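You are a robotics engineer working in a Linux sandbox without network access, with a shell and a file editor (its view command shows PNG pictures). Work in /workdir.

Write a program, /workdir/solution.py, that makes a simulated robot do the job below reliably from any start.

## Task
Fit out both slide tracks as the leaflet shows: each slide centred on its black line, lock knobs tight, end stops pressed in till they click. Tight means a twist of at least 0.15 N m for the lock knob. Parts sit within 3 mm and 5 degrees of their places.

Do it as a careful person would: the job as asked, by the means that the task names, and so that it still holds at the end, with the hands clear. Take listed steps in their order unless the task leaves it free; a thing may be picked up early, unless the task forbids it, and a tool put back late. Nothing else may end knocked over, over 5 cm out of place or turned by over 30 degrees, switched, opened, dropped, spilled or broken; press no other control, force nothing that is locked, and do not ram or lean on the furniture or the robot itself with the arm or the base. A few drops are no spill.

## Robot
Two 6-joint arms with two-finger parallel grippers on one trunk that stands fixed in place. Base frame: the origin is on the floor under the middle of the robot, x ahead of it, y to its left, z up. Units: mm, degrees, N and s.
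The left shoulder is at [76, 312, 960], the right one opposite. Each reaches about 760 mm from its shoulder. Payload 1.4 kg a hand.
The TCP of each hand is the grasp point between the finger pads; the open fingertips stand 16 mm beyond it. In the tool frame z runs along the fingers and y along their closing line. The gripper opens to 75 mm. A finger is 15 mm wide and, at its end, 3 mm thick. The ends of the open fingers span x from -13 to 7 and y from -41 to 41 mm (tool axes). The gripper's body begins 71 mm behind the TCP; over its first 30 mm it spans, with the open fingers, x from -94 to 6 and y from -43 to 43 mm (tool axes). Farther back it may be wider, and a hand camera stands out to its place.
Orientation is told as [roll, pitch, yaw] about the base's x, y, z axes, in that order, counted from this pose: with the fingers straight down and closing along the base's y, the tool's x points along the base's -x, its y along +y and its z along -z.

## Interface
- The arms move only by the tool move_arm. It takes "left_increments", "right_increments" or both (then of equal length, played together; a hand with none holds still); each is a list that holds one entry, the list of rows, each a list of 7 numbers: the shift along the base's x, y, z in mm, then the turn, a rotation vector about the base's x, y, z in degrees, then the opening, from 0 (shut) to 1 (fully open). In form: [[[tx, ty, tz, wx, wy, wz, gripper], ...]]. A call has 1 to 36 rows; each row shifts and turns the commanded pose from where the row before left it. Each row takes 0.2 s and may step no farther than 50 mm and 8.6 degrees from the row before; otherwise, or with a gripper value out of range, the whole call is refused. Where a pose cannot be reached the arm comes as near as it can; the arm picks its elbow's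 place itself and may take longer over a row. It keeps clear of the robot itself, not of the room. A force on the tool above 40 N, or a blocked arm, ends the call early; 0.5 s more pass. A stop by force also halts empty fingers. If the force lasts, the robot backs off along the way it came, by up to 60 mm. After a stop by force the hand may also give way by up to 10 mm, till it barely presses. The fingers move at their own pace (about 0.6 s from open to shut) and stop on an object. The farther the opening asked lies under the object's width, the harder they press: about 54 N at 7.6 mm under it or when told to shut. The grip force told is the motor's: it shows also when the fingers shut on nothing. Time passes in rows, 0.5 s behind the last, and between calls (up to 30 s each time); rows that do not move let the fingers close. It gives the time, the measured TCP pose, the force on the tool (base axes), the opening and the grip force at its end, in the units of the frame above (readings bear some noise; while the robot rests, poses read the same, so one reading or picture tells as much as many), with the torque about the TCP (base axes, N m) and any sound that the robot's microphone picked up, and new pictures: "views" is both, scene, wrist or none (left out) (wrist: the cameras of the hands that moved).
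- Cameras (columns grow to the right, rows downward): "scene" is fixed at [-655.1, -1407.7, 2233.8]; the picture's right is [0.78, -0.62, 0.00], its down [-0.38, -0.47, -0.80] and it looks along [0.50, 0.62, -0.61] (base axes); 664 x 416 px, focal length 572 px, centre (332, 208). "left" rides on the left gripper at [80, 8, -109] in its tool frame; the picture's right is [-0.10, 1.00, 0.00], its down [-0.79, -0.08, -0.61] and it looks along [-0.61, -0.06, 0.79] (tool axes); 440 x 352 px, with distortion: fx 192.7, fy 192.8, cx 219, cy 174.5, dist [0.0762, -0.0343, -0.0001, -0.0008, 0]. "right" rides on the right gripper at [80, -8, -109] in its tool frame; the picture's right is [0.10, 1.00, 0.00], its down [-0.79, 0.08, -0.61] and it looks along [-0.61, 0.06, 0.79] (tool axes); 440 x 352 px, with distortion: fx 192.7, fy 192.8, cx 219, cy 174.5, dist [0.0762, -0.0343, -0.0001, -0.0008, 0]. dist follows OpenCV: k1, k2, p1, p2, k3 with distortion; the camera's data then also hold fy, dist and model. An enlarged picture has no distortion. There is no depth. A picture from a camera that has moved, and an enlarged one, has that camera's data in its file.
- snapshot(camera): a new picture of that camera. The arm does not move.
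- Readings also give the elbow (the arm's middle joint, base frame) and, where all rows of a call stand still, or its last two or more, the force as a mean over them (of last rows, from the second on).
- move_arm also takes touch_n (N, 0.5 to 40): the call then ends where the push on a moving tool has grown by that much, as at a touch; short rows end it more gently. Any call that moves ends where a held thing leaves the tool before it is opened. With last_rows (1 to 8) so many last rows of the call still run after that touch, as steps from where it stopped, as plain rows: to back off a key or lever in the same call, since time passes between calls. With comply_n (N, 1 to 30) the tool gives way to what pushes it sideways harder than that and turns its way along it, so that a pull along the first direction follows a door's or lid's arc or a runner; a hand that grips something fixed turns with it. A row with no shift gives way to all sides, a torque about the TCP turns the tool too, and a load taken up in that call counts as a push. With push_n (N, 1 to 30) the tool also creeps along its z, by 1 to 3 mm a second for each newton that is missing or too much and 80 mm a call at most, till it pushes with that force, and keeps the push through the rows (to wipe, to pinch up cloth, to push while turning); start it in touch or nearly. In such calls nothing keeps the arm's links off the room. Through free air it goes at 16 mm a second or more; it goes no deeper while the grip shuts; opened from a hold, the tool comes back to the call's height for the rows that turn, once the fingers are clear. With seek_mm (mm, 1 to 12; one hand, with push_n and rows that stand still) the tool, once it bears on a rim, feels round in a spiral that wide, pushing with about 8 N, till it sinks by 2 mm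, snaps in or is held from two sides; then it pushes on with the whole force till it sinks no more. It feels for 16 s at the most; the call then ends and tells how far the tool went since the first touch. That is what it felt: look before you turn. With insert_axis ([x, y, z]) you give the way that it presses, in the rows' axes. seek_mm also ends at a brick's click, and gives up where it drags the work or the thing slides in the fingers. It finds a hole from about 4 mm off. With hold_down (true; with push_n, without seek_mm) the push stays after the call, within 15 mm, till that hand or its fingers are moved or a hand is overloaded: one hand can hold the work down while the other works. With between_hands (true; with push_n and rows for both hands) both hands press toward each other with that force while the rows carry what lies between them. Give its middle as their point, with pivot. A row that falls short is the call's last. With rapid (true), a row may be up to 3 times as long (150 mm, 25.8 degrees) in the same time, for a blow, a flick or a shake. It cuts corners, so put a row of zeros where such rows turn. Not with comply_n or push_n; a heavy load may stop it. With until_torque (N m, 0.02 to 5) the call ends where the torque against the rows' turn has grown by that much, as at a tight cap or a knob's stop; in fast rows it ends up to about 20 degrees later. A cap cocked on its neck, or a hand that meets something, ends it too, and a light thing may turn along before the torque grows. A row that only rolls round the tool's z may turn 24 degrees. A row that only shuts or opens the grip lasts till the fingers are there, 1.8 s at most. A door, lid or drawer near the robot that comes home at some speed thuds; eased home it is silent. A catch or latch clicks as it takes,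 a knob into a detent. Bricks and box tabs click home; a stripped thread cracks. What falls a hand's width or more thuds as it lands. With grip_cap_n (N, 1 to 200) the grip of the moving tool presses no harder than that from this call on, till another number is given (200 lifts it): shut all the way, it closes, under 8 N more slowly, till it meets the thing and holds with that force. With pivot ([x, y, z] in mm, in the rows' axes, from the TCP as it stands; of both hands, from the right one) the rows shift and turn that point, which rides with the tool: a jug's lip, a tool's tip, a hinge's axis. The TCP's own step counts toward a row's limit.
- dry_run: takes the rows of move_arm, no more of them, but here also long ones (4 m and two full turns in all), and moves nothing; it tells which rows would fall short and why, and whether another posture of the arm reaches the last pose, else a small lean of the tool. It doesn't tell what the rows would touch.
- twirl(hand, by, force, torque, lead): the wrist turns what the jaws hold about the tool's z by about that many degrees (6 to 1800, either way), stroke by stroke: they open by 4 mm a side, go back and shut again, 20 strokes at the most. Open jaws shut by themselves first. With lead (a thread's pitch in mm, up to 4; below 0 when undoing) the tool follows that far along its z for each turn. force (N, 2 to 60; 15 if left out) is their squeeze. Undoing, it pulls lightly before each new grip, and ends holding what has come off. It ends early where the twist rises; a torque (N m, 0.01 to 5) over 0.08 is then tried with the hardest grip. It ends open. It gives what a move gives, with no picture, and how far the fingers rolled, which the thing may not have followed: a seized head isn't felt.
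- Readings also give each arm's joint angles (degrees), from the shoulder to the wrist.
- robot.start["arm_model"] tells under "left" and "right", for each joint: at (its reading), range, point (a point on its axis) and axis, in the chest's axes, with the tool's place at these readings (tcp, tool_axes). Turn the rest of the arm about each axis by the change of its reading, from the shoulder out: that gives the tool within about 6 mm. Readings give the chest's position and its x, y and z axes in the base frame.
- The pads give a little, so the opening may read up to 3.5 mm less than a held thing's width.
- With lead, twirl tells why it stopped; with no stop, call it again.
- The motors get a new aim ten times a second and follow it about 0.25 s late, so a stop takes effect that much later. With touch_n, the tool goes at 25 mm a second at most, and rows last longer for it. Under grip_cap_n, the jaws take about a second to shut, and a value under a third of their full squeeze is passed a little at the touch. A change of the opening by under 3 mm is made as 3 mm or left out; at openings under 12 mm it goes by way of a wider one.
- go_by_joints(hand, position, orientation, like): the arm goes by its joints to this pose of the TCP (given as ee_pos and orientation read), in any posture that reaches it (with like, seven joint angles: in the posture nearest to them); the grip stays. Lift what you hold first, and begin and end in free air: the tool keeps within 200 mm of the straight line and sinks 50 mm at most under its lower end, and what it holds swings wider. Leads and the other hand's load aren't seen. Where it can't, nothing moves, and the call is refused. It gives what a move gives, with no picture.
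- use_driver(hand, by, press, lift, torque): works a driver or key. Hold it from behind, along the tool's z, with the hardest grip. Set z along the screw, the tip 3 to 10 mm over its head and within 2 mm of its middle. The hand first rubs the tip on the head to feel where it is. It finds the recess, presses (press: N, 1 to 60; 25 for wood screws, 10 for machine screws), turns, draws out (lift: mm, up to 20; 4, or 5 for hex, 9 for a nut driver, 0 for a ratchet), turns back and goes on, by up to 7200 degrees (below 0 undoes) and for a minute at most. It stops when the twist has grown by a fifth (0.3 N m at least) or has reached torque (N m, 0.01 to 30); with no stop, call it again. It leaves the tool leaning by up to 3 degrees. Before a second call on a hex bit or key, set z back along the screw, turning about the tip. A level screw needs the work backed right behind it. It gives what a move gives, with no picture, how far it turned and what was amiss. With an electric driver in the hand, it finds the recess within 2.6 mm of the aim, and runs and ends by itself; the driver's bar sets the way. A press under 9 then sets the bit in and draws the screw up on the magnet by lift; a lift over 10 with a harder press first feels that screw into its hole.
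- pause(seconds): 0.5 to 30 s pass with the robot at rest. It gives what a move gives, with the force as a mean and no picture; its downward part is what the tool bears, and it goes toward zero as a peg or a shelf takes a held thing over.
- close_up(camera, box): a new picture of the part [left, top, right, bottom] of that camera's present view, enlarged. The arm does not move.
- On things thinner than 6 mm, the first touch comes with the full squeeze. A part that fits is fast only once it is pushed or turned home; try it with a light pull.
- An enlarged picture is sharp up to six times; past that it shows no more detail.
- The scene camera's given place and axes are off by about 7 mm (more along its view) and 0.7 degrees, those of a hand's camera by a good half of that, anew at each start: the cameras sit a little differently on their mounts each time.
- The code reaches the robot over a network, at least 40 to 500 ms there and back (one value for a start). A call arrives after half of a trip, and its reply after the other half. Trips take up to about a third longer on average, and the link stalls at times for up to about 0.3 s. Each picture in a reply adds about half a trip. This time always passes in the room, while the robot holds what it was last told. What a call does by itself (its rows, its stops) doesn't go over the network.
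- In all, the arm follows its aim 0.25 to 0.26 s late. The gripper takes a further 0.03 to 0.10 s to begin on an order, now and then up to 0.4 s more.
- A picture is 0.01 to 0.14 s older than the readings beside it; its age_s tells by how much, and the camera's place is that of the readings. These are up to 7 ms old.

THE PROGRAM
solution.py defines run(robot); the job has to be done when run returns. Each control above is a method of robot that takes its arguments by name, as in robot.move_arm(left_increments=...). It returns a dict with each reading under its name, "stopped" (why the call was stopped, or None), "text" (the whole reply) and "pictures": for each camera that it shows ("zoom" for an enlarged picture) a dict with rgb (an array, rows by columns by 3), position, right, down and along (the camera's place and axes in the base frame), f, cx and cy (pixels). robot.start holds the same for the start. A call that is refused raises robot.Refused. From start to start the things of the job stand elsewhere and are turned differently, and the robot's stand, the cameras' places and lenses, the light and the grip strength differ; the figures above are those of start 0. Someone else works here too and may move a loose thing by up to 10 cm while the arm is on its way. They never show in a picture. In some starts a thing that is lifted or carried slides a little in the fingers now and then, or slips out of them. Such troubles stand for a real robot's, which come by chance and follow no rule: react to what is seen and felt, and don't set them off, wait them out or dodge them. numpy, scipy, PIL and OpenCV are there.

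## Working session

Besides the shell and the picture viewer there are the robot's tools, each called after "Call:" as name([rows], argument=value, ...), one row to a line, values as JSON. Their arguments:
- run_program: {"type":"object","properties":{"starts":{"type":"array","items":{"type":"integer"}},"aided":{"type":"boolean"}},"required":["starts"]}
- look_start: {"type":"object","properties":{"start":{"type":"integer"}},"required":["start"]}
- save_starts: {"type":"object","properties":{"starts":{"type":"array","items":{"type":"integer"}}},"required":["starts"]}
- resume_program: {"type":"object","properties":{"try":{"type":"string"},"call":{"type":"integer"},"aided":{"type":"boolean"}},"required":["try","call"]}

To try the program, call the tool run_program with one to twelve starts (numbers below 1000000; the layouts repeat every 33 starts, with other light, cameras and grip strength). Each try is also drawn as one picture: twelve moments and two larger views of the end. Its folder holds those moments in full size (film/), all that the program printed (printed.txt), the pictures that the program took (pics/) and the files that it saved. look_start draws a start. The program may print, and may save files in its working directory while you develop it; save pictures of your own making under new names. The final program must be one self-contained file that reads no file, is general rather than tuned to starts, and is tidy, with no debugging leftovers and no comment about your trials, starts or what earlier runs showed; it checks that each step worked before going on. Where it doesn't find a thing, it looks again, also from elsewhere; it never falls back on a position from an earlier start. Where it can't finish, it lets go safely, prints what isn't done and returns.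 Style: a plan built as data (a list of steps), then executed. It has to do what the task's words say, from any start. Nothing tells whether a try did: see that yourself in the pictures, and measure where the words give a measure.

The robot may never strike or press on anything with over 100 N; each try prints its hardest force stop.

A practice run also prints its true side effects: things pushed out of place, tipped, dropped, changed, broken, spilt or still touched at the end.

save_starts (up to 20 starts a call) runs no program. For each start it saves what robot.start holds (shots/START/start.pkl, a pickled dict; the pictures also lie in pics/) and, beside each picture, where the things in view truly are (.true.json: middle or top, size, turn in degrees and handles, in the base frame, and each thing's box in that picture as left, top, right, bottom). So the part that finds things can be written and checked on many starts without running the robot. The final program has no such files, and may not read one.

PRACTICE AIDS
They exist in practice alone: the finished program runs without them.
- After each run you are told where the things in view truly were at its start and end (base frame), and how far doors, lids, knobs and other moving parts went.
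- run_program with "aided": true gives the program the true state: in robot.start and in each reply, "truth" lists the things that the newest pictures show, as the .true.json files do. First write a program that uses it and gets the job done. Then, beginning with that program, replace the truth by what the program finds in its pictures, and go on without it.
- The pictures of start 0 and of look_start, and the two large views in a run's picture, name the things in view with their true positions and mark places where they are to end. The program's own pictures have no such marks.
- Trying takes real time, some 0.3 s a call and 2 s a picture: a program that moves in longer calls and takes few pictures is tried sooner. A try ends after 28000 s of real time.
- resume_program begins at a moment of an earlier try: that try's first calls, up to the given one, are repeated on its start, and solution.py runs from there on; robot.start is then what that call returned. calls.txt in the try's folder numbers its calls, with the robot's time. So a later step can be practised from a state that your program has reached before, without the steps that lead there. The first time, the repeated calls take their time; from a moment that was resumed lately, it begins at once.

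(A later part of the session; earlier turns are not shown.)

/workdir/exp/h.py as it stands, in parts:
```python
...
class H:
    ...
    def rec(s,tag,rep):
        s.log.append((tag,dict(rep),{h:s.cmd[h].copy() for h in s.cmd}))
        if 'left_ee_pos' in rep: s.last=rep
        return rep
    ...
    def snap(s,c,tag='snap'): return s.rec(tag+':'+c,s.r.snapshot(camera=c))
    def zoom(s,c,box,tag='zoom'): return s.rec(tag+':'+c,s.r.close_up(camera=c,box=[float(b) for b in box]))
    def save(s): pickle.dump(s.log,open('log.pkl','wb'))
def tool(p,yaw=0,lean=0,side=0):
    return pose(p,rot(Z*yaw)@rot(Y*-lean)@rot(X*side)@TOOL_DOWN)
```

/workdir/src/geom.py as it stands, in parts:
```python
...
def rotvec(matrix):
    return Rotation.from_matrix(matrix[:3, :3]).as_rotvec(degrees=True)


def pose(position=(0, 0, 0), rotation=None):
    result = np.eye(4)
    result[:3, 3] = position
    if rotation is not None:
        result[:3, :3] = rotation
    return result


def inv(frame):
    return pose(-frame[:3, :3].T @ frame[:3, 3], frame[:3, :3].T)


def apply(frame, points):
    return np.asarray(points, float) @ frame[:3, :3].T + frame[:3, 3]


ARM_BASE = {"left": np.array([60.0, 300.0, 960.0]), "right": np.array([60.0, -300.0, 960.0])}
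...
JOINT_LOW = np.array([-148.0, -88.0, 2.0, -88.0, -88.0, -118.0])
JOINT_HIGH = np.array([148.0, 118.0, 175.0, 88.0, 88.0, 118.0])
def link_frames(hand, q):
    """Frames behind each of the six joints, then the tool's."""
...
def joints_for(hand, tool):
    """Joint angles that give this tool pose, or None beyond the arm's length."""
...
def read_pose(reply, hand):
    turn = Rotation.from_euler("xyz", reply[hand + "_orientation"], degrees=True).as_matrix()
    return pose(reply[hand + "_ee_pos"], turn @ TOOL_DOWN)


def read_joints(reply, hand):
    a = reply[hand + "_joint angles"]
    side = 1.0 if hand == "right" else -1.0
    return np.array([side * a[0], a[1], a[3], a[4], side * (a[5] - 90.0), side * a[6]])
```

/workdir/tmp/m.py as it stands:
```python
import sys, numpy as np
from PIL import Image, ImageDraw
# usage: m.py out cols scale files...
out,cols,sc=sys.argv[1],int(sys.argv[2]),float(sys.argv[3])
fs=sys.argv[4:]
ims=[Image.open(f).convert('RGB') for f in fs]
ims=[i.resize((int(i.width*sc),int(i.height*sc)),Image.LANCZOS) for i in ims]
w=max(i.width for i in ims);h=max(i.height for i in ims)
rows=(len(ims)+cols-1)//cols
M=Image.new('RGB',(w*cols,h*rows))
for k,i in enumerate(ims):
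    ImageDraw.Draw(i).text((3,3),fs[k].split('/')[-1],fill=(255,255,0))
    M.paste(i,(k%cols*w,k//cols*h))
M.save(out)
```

```bash
cd /workdir; ls runs/004_start4 runs/004_start4/pics | head -70 | tr '\n' ' '; head -50 runs/004_start4/printed.txt | cut -c1-600
```

```text
runs/004_start4: calls.txt film film.png log.pkl pics printed.txt solution.py  runs/004_start4/pics: 000_left.json 000_left.png 000_right.json 000_right.png 000_scene.json 000_scene.png 003_right.json 003_right.png 004_zoom.json 004_zoom.png 007_zoom.json 007_zoom.png 009_zoom.json 009_zoom.png 010_zoom.json 010_zoom.png 013_zoom.json 013_zoom.png 014_zoom.json 014_zoom.png 017_zoom.json 017_zoom.png 018_zoom.json 018_zoom.png 019_scene.json 019_scene.png 020_zoom.json 020_zoom.png 022_zoom.json 022_zoom.png 023_zoom.json 023_zoom.png 025_zoom.json 025_zoom.png /workdir/runs/004_start4
go left t 2.3 err [-3.6 -2.7  0.1] [0.  0.4 0. ] q [22.6  7.2 97.  76.2 -0.1 22.7] dq [-0.31 -0.66  0.83  0.24 -0.1  -0.21] F [-4.0, -2.4, -1.4] None
go right t 4.5 err [-28.5   3.5  11.2] [ 0.4 -0.7 -0.1] q [25.5 49.7 42.3 87.2 -0.1 25.6] dq None F [-6.7, -3.2, -1.9] None
time_s: 4.5
left_ee_pos: [296.3, 417.6, 980.2]
left_orientation: [0.0, 0.4, 0.0]
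left_contact_force: [-2.3, -1.3, -1.2]
left_torque: [0.0, 0.06, 0.02]
left_finger_gap: 75.0
left_finger_force: 0.1
left_joint angles: [-22.7, 7.2, 0.0, 96.9, 76.2, 90.2, -22.6]
left_elbow: [108.8, 319.9, 1222.0]
right_ee_pos: [441.5, -96.5, 941.2]
right_orientation: [0.4, -0.7, -0.1]
right_contact_force: [-6.7, -3.2, -1.9]
right_torque: [0.03, -0.01, -0.02]
right_finger_gap: 75.0
right_finger_force: 0.0
right_joint angles: [25.5, 49.7, 0.0, 42.3, 87.2, 89.9, 25.6]
right_elbow: [260.0, -205.1, 1131.0]
right hand out of reach, approached as far as the arm can: row 7 (row 7: joint 4 at its end (1 is at the shoulder); short by 30.0 mm and 0.0 degrees)
right joints allow a turn about the tool's z of: [90.0, -10.0]
chest position: [-0.0, 0.1, 960.0]
chest axes: [[1.0, 0.0, 0.0], [0.0, 1.0, 0.0], [0.0, 0.0, 1.0]]
dict_keys(['stopped', 'text', 'time_s', 'left_ee_pos', 'left_orientation', 'left_contact_force', 'left_torque', 'left_finger_gap', 'left_finger_force', 'left_joint angles', 'left_elbow', 'right_ee_pos', 'right_orientation', 'right_contact_force', 'right_torque', 'right_finger_gap', 'right_finger_force', 'right_joint angles', 'right_elbow', 'right hand out of reach, approached as far as the arm can', "right joints allow a turn about the tool's z of", 'chest position', 'chest axes', 'truth', 'pictures'])
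taken
dict_keys(['stopped', 'text', 'taken', 'truth', 'pictures'])
1.00 times; it has an f, cx and cy of its own
dict_keys(['stopped', 'text', '1.00 times; it has an f, cx and cy of its own', 'truth', 'pictures']) {'position': array([ 360.4, -104.8, 1050.7]), 'right': array([-0.1 ,  1.  ,  0.01]), 'down': array([0.78, 0.07, 0.62]), 'along': array([ 0.62,  0.07, -0.78]), 'f': 193.0, 'cx': 217.7, 'cy': 173.4, 'age_s': 0.029}
go right t 6.5 err [-27.5   3.8  11.4] [  0.37 -15.6   -0.25] q [25.5 50.2 41.4 87.6 -0.1 25.6] dq None F [-2.2, -1.1, -0.2] None
go right t 8.4 err [-29.6   1.5  36.9] [  0.06 -24.4   -0.22] q [25.3 50.7 41.7 88.  -0.4 25.5] dq None F [-4.7, -1.4, -1.9] None
go right t 13.6 err [-27.3   1.   31.9] [23.6  -0.1  -0.02] q [  3.7  28.1  95.8  54.4 -23.6 -85.9] dq [ -9.21 -11.07   9.24   0.13 -23.6   -8.81] F [2.2, 0.9, 0.5] None
go right t 18.7 err [-28.9  -1.9  32. ] [  0.22 -23.6    0.42] q [ 13.2   8.3 139.9 -16.2   9.4   8.6] dq [  2.74 -19.55  31.12 -34.94   5.    -0.89] F [2.4, 0.6, -1.2] None
go right t 24.6 err [-30.   -1.9  35.2] [23.8  -0.26 -0.28] q [  1.8  29.1 100.2  48.1 -48.7 -86.8] dq [ -9.15  -7.86  10.54  -0.22 -24.19  -8.85] F [-3.3, 0.2, 0.0] None
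go right t 29.5 err [-31.9  -1.8  29.9] [  0.19 -23.7    0.55] q [ 12.8   7.5 134.8  -5.4   8.4   9. ] dq [  2.73 -22.61  33.41 -34.18   4.97  -0.47] F [0.0, -1.0, 0.0] None
step0 1 right t 30.6 err [-32.7  -1.8  30.1] [  0.23 -23.8    0.4 ] q [ 12.8   7.5 134.7  -5.4   8.4   9.1] dq [  2.76 -22.8   33.62 -34.3    4.98  -0.35] F [-1.8, 0.2, -0.5] None
step0 1 right t 31.6 err [-32.9  -1.5  30.9] [  0.23 -23.9    0.4 ] q [ 12.8   7.5 134.6  -5.4   8.4   9.1] dq [  2.78 -22.99  33.82 -34.41   4.99  -0.32] F [-1.0, -0.2, -0.5] None
step0 1 right t 32.6 err [-31.4  -1.3  33.1] [  0.38 -24.3    0.41] q [ 12.8   7.5 134.2  -5.4   8.4   9.1] dq [  2.81 -23.18  33.72 -34.52   5.    -0.3 ] F [-1.9, -1.3, -1.0] None
step0 2 right t 33.6 err [-31.   -1.1  34.3] [  0.36 -24.5    0.31] q [ 12.8   7.8 133.7  -5.4   8.4   9.1] dq [  2.86 -23.26  33.83 -34.75   5.01  -0.26] F [-1.4, -0.2, 0.6] None
step0 3 right t 34.6 err [-31.3  -1.1  34.1] [  0.34 -24.5    0.22] q [ 12.6   8.3 133.2  -5.4   8.4   9.1] dq [  2.73 -23.33  34.25 -35.09   5.04  -0.19] F [-2.4, -0.4, 0.3] None
step0 -1 right t 35.7 err [-30.2  -0.7  34. ] [  0.34 -24.5    0.22] q [ 12.7   8.3 133.2  -5.4   8.4   9.1] dq [  2.8  -23.14  33.94 -34.98   5.03  -0.21] F [-2.1, 0.1, 0.0] None
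step0 -1 right t 36.7 err [-29.2  -0.5  34. ] [  0.36 -24.5    0.31] q [ 12.8   8.3 133.2  -5.4   8.4   9.1] dq [  2.88 -22.95  33.64 -34.86   5.02  -0.23] F [-0.3, -0.4, 0.5] None
step0 -1 right t 37.7 err [-28.2  -0.5  34.1] [  0.36 -24.5    0.31] q [ 12.8   8.3 133.2  -5.4   8.4   9.1] dq [  2.86 -22.76  33.33 -34.75   5.01  -0.26] F [0.5, 0.3, 0.2] None
step0 -2 right t 38.7 err [-26.6   0.1  33.9] [  0.36 -24.5    0.31] q [ 12.9   8.3 133.2  -5.4   8.5   9.2] dq [  2.91 -22.38  32.72 -34.52   5.1   -0.2 ] F [2.4, 0.2, 0.6] None
step0 -3 right t 39.8 err [-27.1  -0.4  32.9] [  0.3  -24.3    0.36] q [ 12.9   7.9 133.8  -5.3   8.5   9.2] dq [  2.83 -22.21  32.41 -34.08   5.07  -0.27] F [3.2, 0.7, -1.2] None
step0 -3 right t 40.8 err [-26.4  -0.7  32.2] [  0.3  -24.1    0.36] q [ 13.    7.6 134.3  -5.4   8.6   9.2] dq [  2.86 -21.95  32.01 -33.86   5.15  -0.34] F [1.8, -0.3, -0.9] None
step0 3 right t 41.8 err [-29.4  -0.8  32.1] [  0.3  -24.1    0.36] q [ 12.9   7.6 134.3  -5.4   8.6   9.2] dq [  2.83 -22.51  32.91 -34.18   5.17  -0.27] F [1.2, -0.2, -0.2] None
step1 1 right t 42.8 err [-29.4  -1.5  32.1] [  0.3  -24.1    0.36] q [ 13.    7.6 134.3  -5.4   8.6   9.3] dq [  2.79 -22.55  32.97 -34.21   5.12  -0.3 ] F [0.3, -0.9, -0.2] None
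step1 1 right t 43.8 err [-29.8  -0.8  32.1] [  0.32 -24.1    0.46] q [ 13.3   7.6 134.3  -5.4   8.8   9.4] dq [  2.95 -22.58  33.03 -34.24   5.28  -0.34] F [1.0, 0.1, 0.5] None
step1 1 right t 44.9 err [-30.1  -0.9  32. ] [  0.32 -24.1    0.46] q [ 13.5   7.6 134.3  -5.3   8.9   9.6] dq [  3.01 -22.62  33.09 -34.18   5.33  -0.27] F [-0.5, -0.7, 0.0] None
```

```bash
cd /workdir; P=runs/004_start4/pics; python3 tmp/m.py tmp/a.png 3 1.4 $P/004_zoom.png $P/009_zoom.png $P/010_zoom.png $P/013_zoom.png $P/014_zoom.png $P/017_zoom.png $P/018_zoom.png $P/022_zoom.png $P/023_zoom.png;  python3 tmp/m.py tmp/b.png 2 1.3 $P/020_zoom.png $P/025_zoom.png
```

```text
(no output)
```

View /workdir/tmp/a.png

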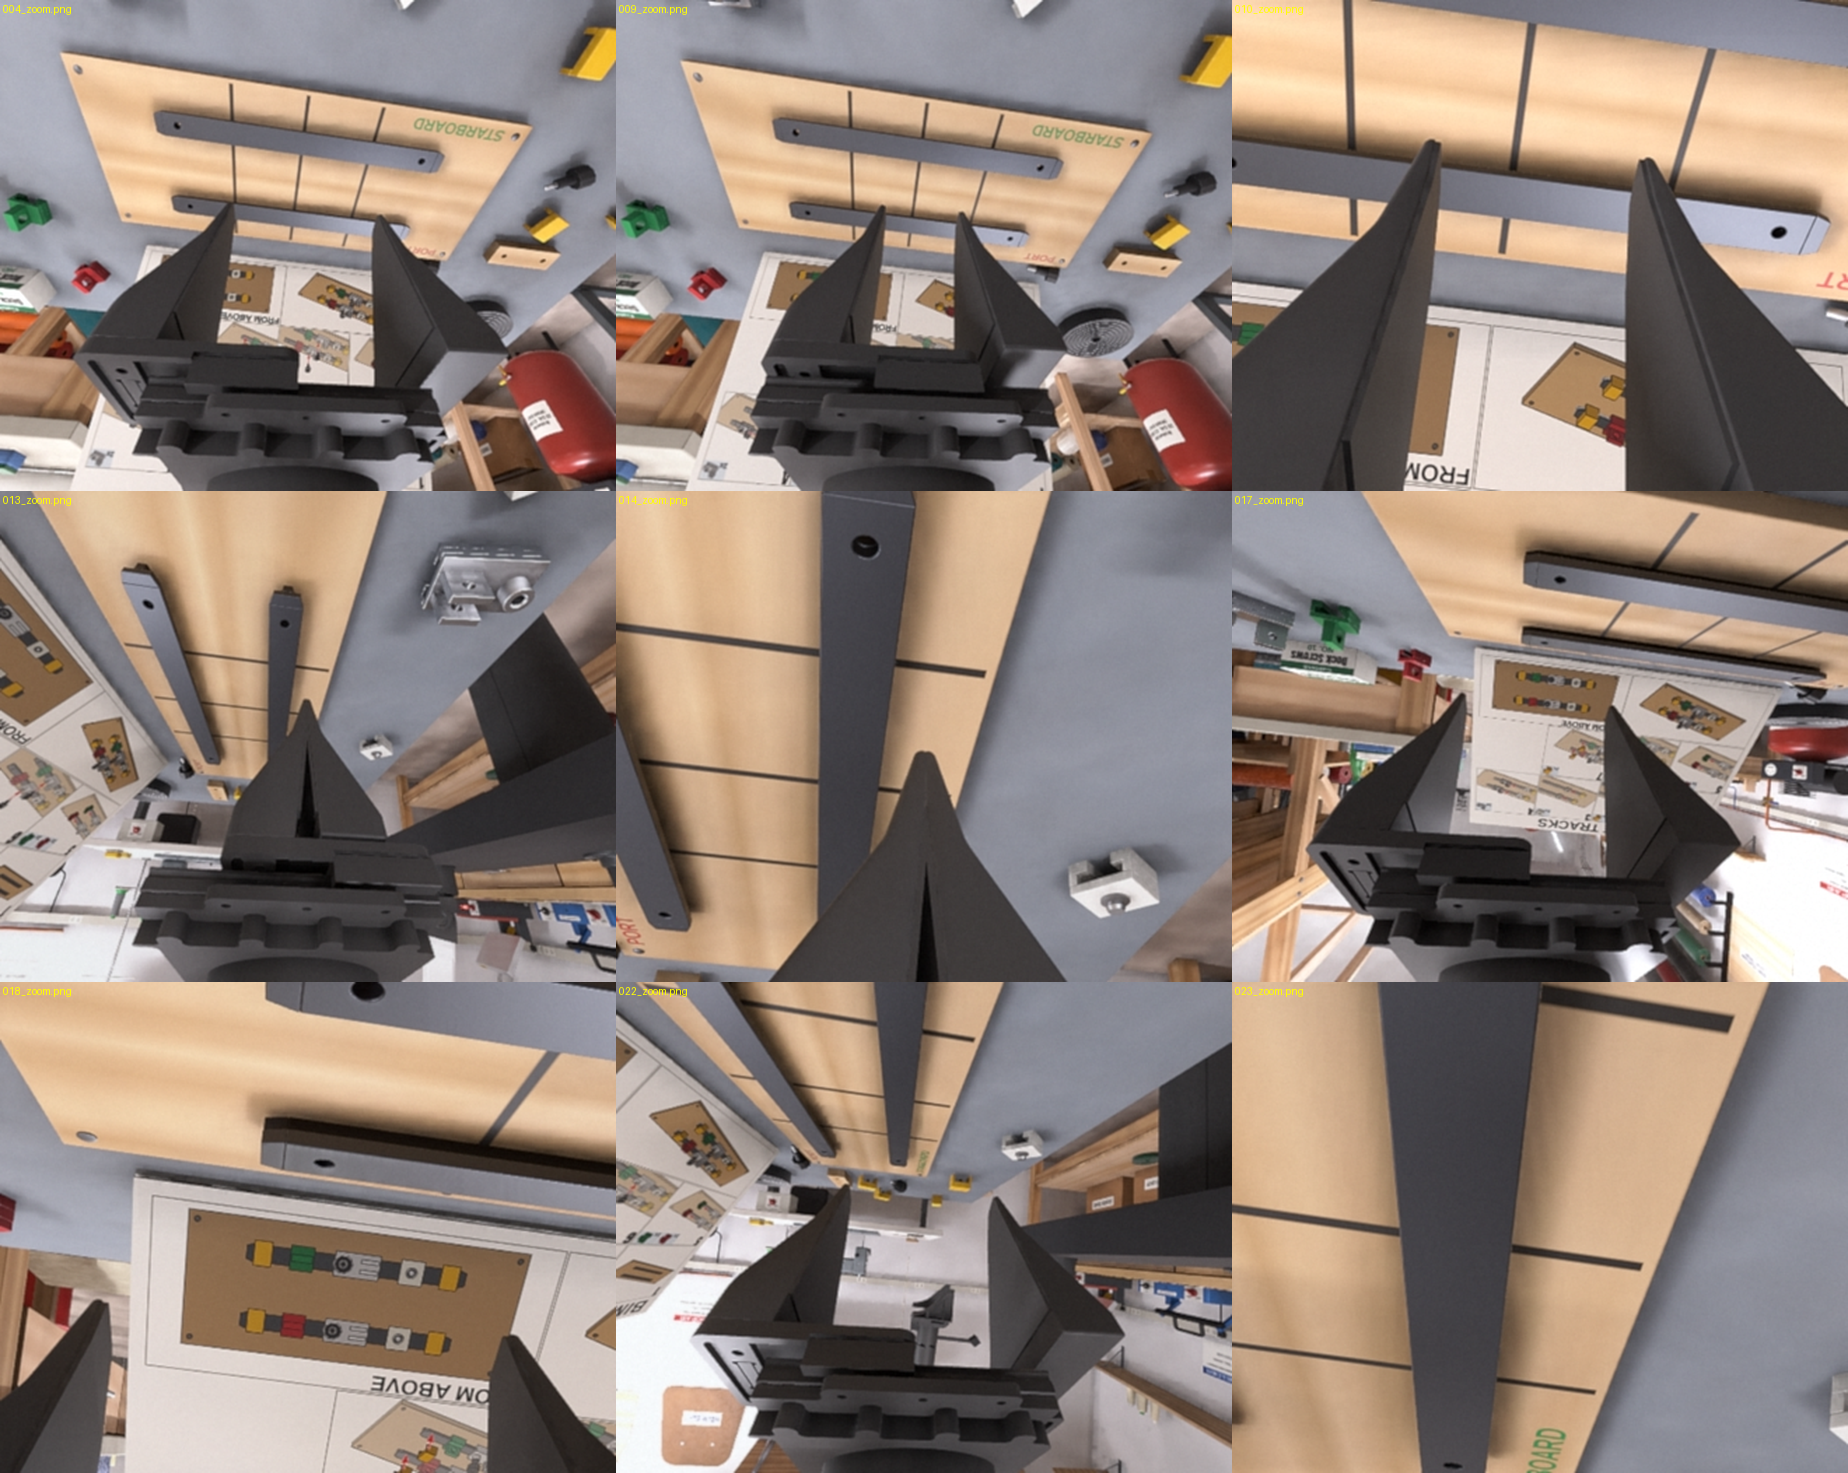

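View /workdir/tmp/b.png

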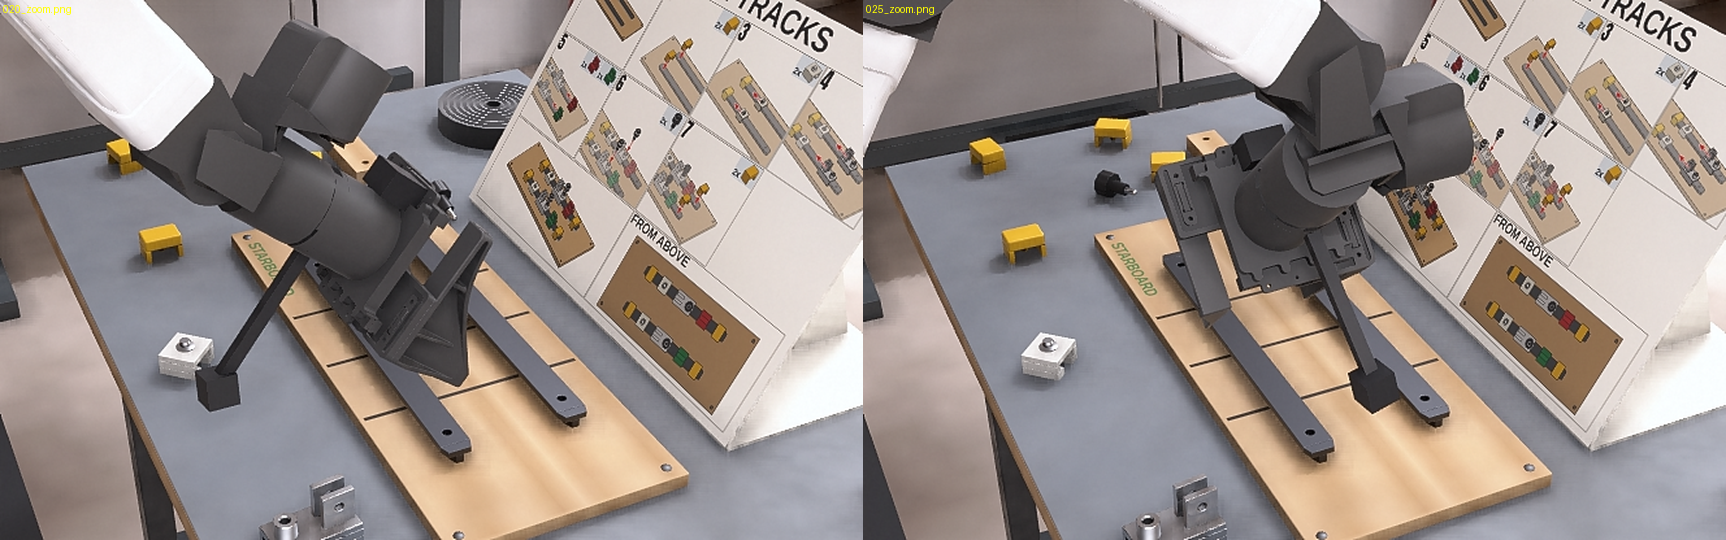

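```bash
cd /workdir; cat > tmp/t.py <<'E'
import json,numpy as np
np.set_printoptions(precision=1,suppress=True,linewidth=200)
def cam(f): return {k:np.array(v) for k,v in json.load(open(f)).items()}
def bp(c,u,v,z):
    d=c['right']*(u-c['cx'])/c['f']+c['down']*(v-c['cy'])/c['f']+c['along']
    return c['position']+d*(z-c['position'][2])/d[2]
def height(c,top,bot,z):
    p=bp(c,*bot,z); zs=np.arange(z-40,z+60,.1); e=[np.linalg.norm(bp(c,*top,k)[:2]-p[:2]) for k in zs]; return zs[np.argmin(e)]-z
c=cam('runs/003_start1/pics/006_zoom.json'); s=lambda u,v,ox=0,oy=0:((u-ox)/1.2,(v-oy)/1.2)
print('thick',height(c,s(397,464),s(397,477),740))
for n,p,z in [('c1',(397,464),752),('c2',(662,369),752),('c3',(307,18),752),('screw',(405,445),752),('screw',(637,362),752),('screw',(301,26),752),
  ('hole',(380,325),768),('hole',(511,281),768),('hole',(200,117),768),('hole',(318,83),768),('l',(279,309),752),('l',(520,233),752),('l',(226,244),752),('l',(461,173),752),('l',(177,185),752),('l',(405,119),752)]:
    print(n,bp(c,*s(*p),z))
c=cam('runs/003_start1/pics/007_zoom.json')
for n,p,z in [('hole',(1053,234),768),('tip',(1067,281),768),('tip',(1111,266),768),('sh',(1040,270),768),('sh',(1103,248),768)]:
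    print(n,bp(c,*s(*p,796),z))
E
python3 tmp/t.py; python3 -c "
from PIL import Image
a=Image.open('runs/003_start1/pics/007_zoom.png').crop((170,170,290,280)).resize((720,660),Image.BICUBIC)
b=Image.open('runs/003_start1/pics/008_zoom.png').crop((400,300,520,410)).resize((720,660),Image.BICUBIC)
m=Image.new('RGB',(1440,660));m.paste(a);m.paste(b,(720,0));m.save('tmp/a.png')"
```

```text
thick 10.40000000001146
c1 [ 476.8 -274.   752. ]
c2 [ 667.6 -275.3  752. ]
c3 [674.  193.2 752. ]
screw [ 489.5 -262.1  752. ]
screw [ 657.8 -262.7  752. ]
screw [664.1 184.8 752. ]
hole [ 522.7 -175.1  768. ]
hole [ 620.4 -175.   768. ]
hole [526.6  85.3 768. ]
hole [623.7  86.1 768. ]
l [ 483.4 -115.1  752. ]
l [ 667.1 -117.4  752. ]
l [484.4 -38.1 752. ]
l [669.1 -39.8 752. ]
l [484.8  37.8 752. ]
l [669.2  36.5 752. ]
hole [ 523.1 -175.   768. ]
tip [ 515.1 -197.4  768. ]
tip [ 531.5 -197.4  768. ]
sh [ 510.2 -188.8  768. ]
sh [ 533.9 -188.5  768. ]
```

View /workdir/tmp/a.png

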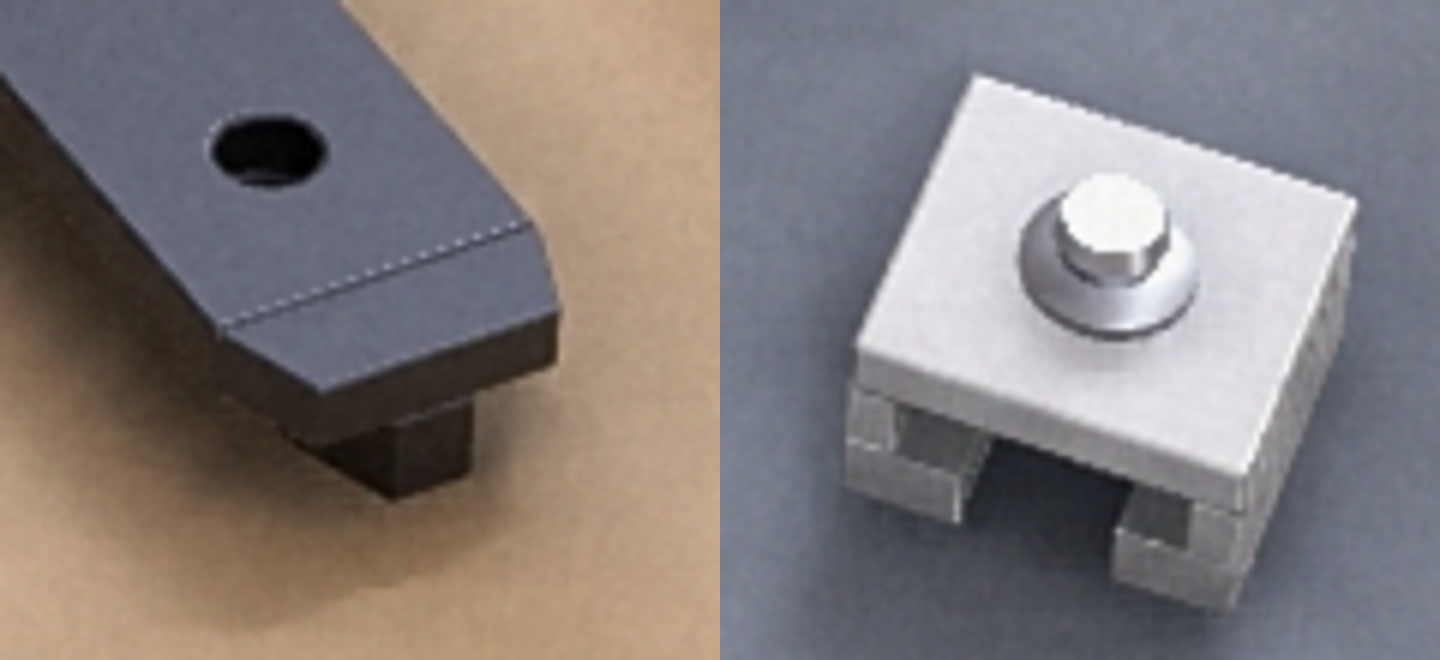

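```bash
cd /workdir; cat >> exp/h.py <<'E'
def okq(h,T,m=4):
    q=joints_for(h,T)
    if q is None or (q<JOINT_LOW+m).any() or (q>JOINT_HIGH-m).any() or q[2]<25: return None
    return q
def campose(p): return pose(p['position'],np.array([p['right'],p['down'],p['along']]).T)
def goq(s,h,q,g=None,tag='goq',**kw):
    if g is not None: s.g[h]=g
    q0=joints_for(h,s.cmd[h]); n=1
    while True:
        Ts=[link_frames(h,q0+(q-q0)*k/n)[-1] for k in range(n+1)]
        rows=[[*map(float,b[:3,3]-a[:3,3]),*map(float,rotvec(b[:3,:3]@a[:3,:3].T)),s.g[h]] for a,b in zip(Ts,Ts[1:])]
        if max(np.linalg.norm(r[:3]) for r in rows)<40 and max(np.linalg.norm(r[3:6]) for r in rows)<8: break
        n+=1
    for i in range(0,n,36): rep=s.r.move_arm(**{h+'_increments':[rows[i:i+36]]},**kw)
    s.cmd[h]=Ts[-1]; s.rec(tag,rep); M=read_pose(rep,h)
    print(tag,h,'t',rep['time_s'],'err',M[:3,3]-Ts[-1][:3,3],'q',read_joints(rep,h),'dq',joints_for(h,M)-q,'F',rep[h+'_contact_force'],rep['stopped'],[k for k in rep if 'reach' in k])
    return rep
def lookpose(s,h,P,yaw,lean,tipz,row=80,side=0):
    C=inv(read_pose(s.r.start,h))@campose(s.r.start['pictures'][h])
    T=tool([0,0,0],yaw,lean,side)
    T[2,3]=tipz-min(apply(T,[[-3,40,16],[-3,-40,16]])[:,2])
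    W=T@C; d=W[:3,:3]@np.array([0,(row-174.5)/192.7,1])
    hit=W[:3,3]+d*(P[2]-W[2,3])/d[2]
    T[:3,3]+=np.array(P)-hit
    return T
def up(T,d):
    T=T.copy(); T[2,3]+=d; return T
E
cat > exp/e2.py <<'E'

def run(robot):
    h=H(robot); t0=time.time()
    th=robot.start['truth']; print(th)
    rng=np.random.default_rng(0)
    def find(n): return [np.array(t['centre']) for t in th if t['name']==n]
    goq(h,'left',okq('left',tool([280,420,950])))
    jobs=[('right','snap',find('snap slide')[0],130),('right','hinge',find('hinge car')[0],170),('right','eye',find('eye slide')[0],140),('right','nose',np.array([455,-50,760.]),130),
          ('left','stop',find('end stop')[0],120),('left','knob',np.array([522,538,752.]),120),('left','block',np.array([580,430,755.]),200)]
    for hand,name,P,w in jobs:
        if name=='stop': goq(h,'right',okq('right',tool([280,-350,950])))
        az=math.degrees(math.atan2(*(P-ARM_BASE[hand])[1::-1]))
        for yaw,lean in((-70,35),(-35,45),(0,10),(0,48),(35,30),(70,42)):
            T=lookpose(h,hand,P,az+yaw,lean,815); q=okq(hand,T)
            if q is None: print('skip',name,yaw,lean); continue
            if np.linalg.norm(T[:3,3]-h.cmd[hand][:3,3])>150:
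                q2=okq(hand,up(T,60))
                if q2 is not None: goq(h,hand,q2)
            goq(h,hand,q,tag=name)
            h.zoom(hand,[219-w/2,80-w*.4,219+w/2,80+w*.4],tag=name)
    for hand in('left','right'):
        n=0
        while n<22:
            P=np.array([505,rng.uniform(0,200),752.])
            az=math.degrees(math.atan2(*(P-ARM_BASE[hand])[1::-1]))
            T=lookpose(h,hand,P,az+rng.uniform(-80,80),rng.uniform(0,35),rng.uniform(850,960),row=100,side=rng.uniform(-20,20)); q=okq(hand,T)
            if q is None or apply(T,[-94,0,-80])[0]>600 or T[0,3]>580: continue
            n+=1; goq(h,hand,q,tag='board'); h.zoom(hand,[0,0,440,352],tag='board')
        goq(h,hand,okq(hand,tool([280,ARM_BASE[hand][1]*1.3,950])))
    h.snap('scene')
    h.save(); print('real',time.time()-t0)
E
cat src/geom.py exp/h.py exp/e2.py > solution.py
```

```text
(no output)
```

Call:
run_program(starts=[2], aided=true)

```text
start 2: the program ran to its end; ended at 198 s after 172 calls; force stops 0; side effects: none; picture: runs/005_start2/film.png
truly, at the start (base frame, mm): snap slide middle [296.0, -349.0, 752.0], turned 0.0 degrees; hinge car middle [501.0, -208.0, 762.0], turned 19.0 degrees; eye slide middle [604.0, -188.0, 760.0], turned 155.0 degrees; snap slide middle [331.0, -90.0, 752.0], turned 22.0 degrees; hinge car middle [388.0, -203.0, 762.0], turned -4.0 degrees; eye slide middle [592.0, -305.0, 760.0], turned 133.0 degrees; lock knob middle [522.0, 538.0, 752.0], turned 65.0 degrees; lock knob middle [647.0, 374.0, 753.0], turned -172.0 degrees; end stop middle [378.0, 418.0, 751.0], turned 49.0 degrees; end stop middle [324.0, 488.0, 751.0], turned 128.0 degrees; end stop middle [437.0, 417.0, 751.0], turned 166.0 degrees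; end stop middle [398.0, 485.0, 751.0], turned -101.0 degrees; hood bow middle [490.0, -429.0, 836.0], turned 0.0 degrees; hood bow middle [490.0, -501.0, 836.0], turned 0.0 degrees; thumb nut middle [328.0, -650.0, 750.0], turned -90.0 degrees; teak pad middle [490.0, -570.0, 750.0], turned -90.0 degrees
truly, at the end (base frame, mm): snap slide middle [296.0, -349.0, 752.0], turned 0.0 degrees; hinge car middle [501.0, -208.0, 762.0], turned 19.0 degrees; eye slide middle [604.0, -188.0, 760.0], turned 155.0 degrees; snap slide middle [331.0, -90.0, 752.0], turned 22.0 degrees; hinge car middle [388.0, -203.0, 762.0], turned -4.0 degrees; eye slide middle [592.0, -305.0, 760.0], turned 133.0 degrees; lock knob middle [522.0, 538.0, 752.0], turned 65.0 degrees; lock knob middle [647.0, 374.0, 753.0], turned -172.0 degrees; end stop middle [378.0, 418.0, 751.0], turned 49.0 degrees; end stop middle [324.0, 488.0, 751.0], turned 128.0 degrees; end stop middle [437.0, 417.0, 751.0], turned 166.0 degrees; end stop middle [398.0, 485.0, 751.0], turned -101.0 degrees; hood bow middle [491.0, -429.0, 836.0], turned 0.0 degrees; hood bow middle [490.0, -501.0, 836.0], turned 0.0 degrees; thumb nut middle [328.0, -650.0, 750.0], turned -90.0 degrees; teak pad middle [490.0, -570.0, 750.0], turned -90.0 degrees
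 51.7 27.1 67.9] dq [-0.14 -0.79  0.97 -0.61 -0.61 -0.32] F [-1.6, -6.1, -2.5] None []
board right t 161.8 err [ -4.39   1.23 -10.99] q [50.1 31.6 69.2 51.9  5.7 -1. ] dq [ 0.65  0.73  1.02 -0.42  0.66  0.75] F [1.2, 2.0, -0.5] None []
board right t 163.4 err [ 0.01  1.84 -3.1 ] q [39.2 30.9 82.1 41.3  5.5 17.2] dq [ 0.34  0.85 -0.74  0.41  0.46 -0.01] F [4.5, 4.3, 1.8] None []
board right t 165.2 err [-3.25 -0.87  1.23] q [38.8 43.  71.9 34.  -8.2 -0.9] dq [ 0.27 -0.79  1.03 -0.2   0.59  0.73] F [-7.1, -4.3, -1.6] None []
board right t 166.8 err [ -4.15  -0.12 -10.25] q [ 21.8  38.6  64.8  62.8 -20.4 -44.2] dq [ 0.38 -0.31  2.7  -1.81  0.73  0.92] F [1.6, 0.9, -0.5] None []
board right t 169.4 err [-0.37  0.06 -2.53] q [29.7 23.8 92.9 36.7 -5.4 32.8] dq [-0.04  0.65 -0.52  0.6  -0.19  0.04] F [5.0, 2.4, 1.0] None []
board right t 171.8 err [ 1.21 -2.77  4.19] q [ 34.2  24.8  93.9  29.5 -10.4 -32.8] dq [-0.33 -0.61  0.03  0.21  0.2   0.44] F [-3.3, -0.4, -0.3] None []
board right t 174.5 err [-0.52 -1.65 -5.51] q [ 42.2  22.6 104.   23.   17.5  46.9] dq [-0.23  0.77 -0.18  0.31 -0.43 -0.54] F [2.4, 2.6, 0.8] None []
board right t 177.7 err [ 0.33 -0.21  3.32] q [ 35.   48.7  47.   59.9 -21.  -49.4] dq [ 0.15 -1.08  1.34 -1.11  0.69  0.46] F [0.5, 1.2, 0.4] None []
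board right t 180.9 err [ 1.35 -0.44 -0.66] q [48.3 58.1 41.2 59.7 18.  45.4] dq [-0.22 -0.28  0.72 -0.77 -0.34 -0.39] F [5.4, 6.2, 1.3] None []
board right t 183.3 err [ 0.76  1.59 -9.86] q [ 29.6  53.8  39.2  70.7 -19.4 -28. ] dq [ 0.25  1.22 -0.11 -0.49  0.55  0.59] F [-1.5, -0.6, -1.6] None []
board right t 186.0 err [-0.68 -1.82 -3.93] q [61.6 54.5 37.1 72.3 29.6 60.7] dq [-0.18  0.11  0.48  0.03 -0.53 -0.33] F [1.1, 2.4, 0.1] None []
board right t 187.4 err [ 1.07  3.33 -4.87] q [42.2 49.7 44.9 67.6  7.1 32.5] dq [ 0.28  2.   -2.59  1.25  0.36  0.48] F [4.1, 2.1, 1.4] None []
board right t 189.5 err [ 1.03  1.73 -5.51] q [ 23.7  31.7  83.   40.5 -27.1 -24.6] dq [ 0.29  1.21 -0.87  0.29  0.6   0.79] F [4.0, 2.2, 0.2] None []
board right t 191.2 err [ 0.43  2.83 -4.84] q [ 23.8  18.6 107.1  23.7 -22.8 -58.9] dq [ 0.15  1.18 -0.67  0.05 -0.34  0.75] F [2.0, 0.7, 0.6] None []
board right t 194.2 err [ 3.33  1.85 -2.73] q [ 58.4   5.7 106.4  35.9  21.4  55.2] dq [-0.42  0.97 -0.56 -0.3  -0.44 -0.58] F [-0.4, 0.1, -0.8] None []
goq right t 197.7 err [ 2.4  1.4 -2.3] q [-18.1   2.  109.9  67.7   0.5 -18. ] dq [ 0.72  0.12  0.37 -0.87  0.51  0.82] F [0.1, 0.2, -0.1] None []
real 136.87806868553162
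```

```bash
cd /workdir; grep -E "skip|reach" runs/005_start2/printed.txt | cut -c1-200; cat > tmp/lg.py <<'E'
import pickle,sys,numpy as np,cv2
from PIL import Image
def shots(run,tags):
    L=pickle.load(open(f'/workdir/runs/{run}/log.pkl','rb')); out=[]; last=None
    for i,(t,r,c) in enumerate(L):
        if 'left_ee_pos' in r: last=r
        if ':' in t and t.split(':')[0] in tags: out.append((i,t,list(r['pictures'].values())[0],last,c))
    return out
def mont(ims,cols,out='/workdir/tmp/a.png',sc=1,labels=None):
    ims=[cv2.resize(np.ascontiguousarray(i),None,fx=sc,fy=sc,interpolation=cv2.INTER_CUBIC if sc>=1 else cv2.INTER_AREA) for i in ims]
    h=max(i.shape[0] for i in ims);w=max(i.shape[1] for i in ims)
    M=np.zeros((h*((len(ims)+cols-1)//cols),w*cols,3),np.uint8)
    for k,i in enumerate(ims):
        if labels: cv2.putText(i,str(labels[k]),(3,14),0,.45,(255,255,0),1,cv2.LINE_AA)
        M[k//cols*h:k//cols*h+i.shape[0],k%cols*w:k%cols*w+i.shape[1]]=i
    Image.fromarray(M).save(out)
if __name__=='__main__':
    S=shots(sys.argv[1],sys.argv[4:]); mont([s[2]['rgb'][::-1,::-1] for s in S],int(sys.argv[2]),sc=float(sys.argv[3]),labels=[f'{s[0]} {s[1]}' for s in S])
E
python3 tmp/lg.py 005_start2 6 0.7 snap hinge eye nose stop knob block
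```

```text
skip snap 0 48
skip eye -70 35
skip eye 0 10
skip knob 0 10
skip block 0 10
```

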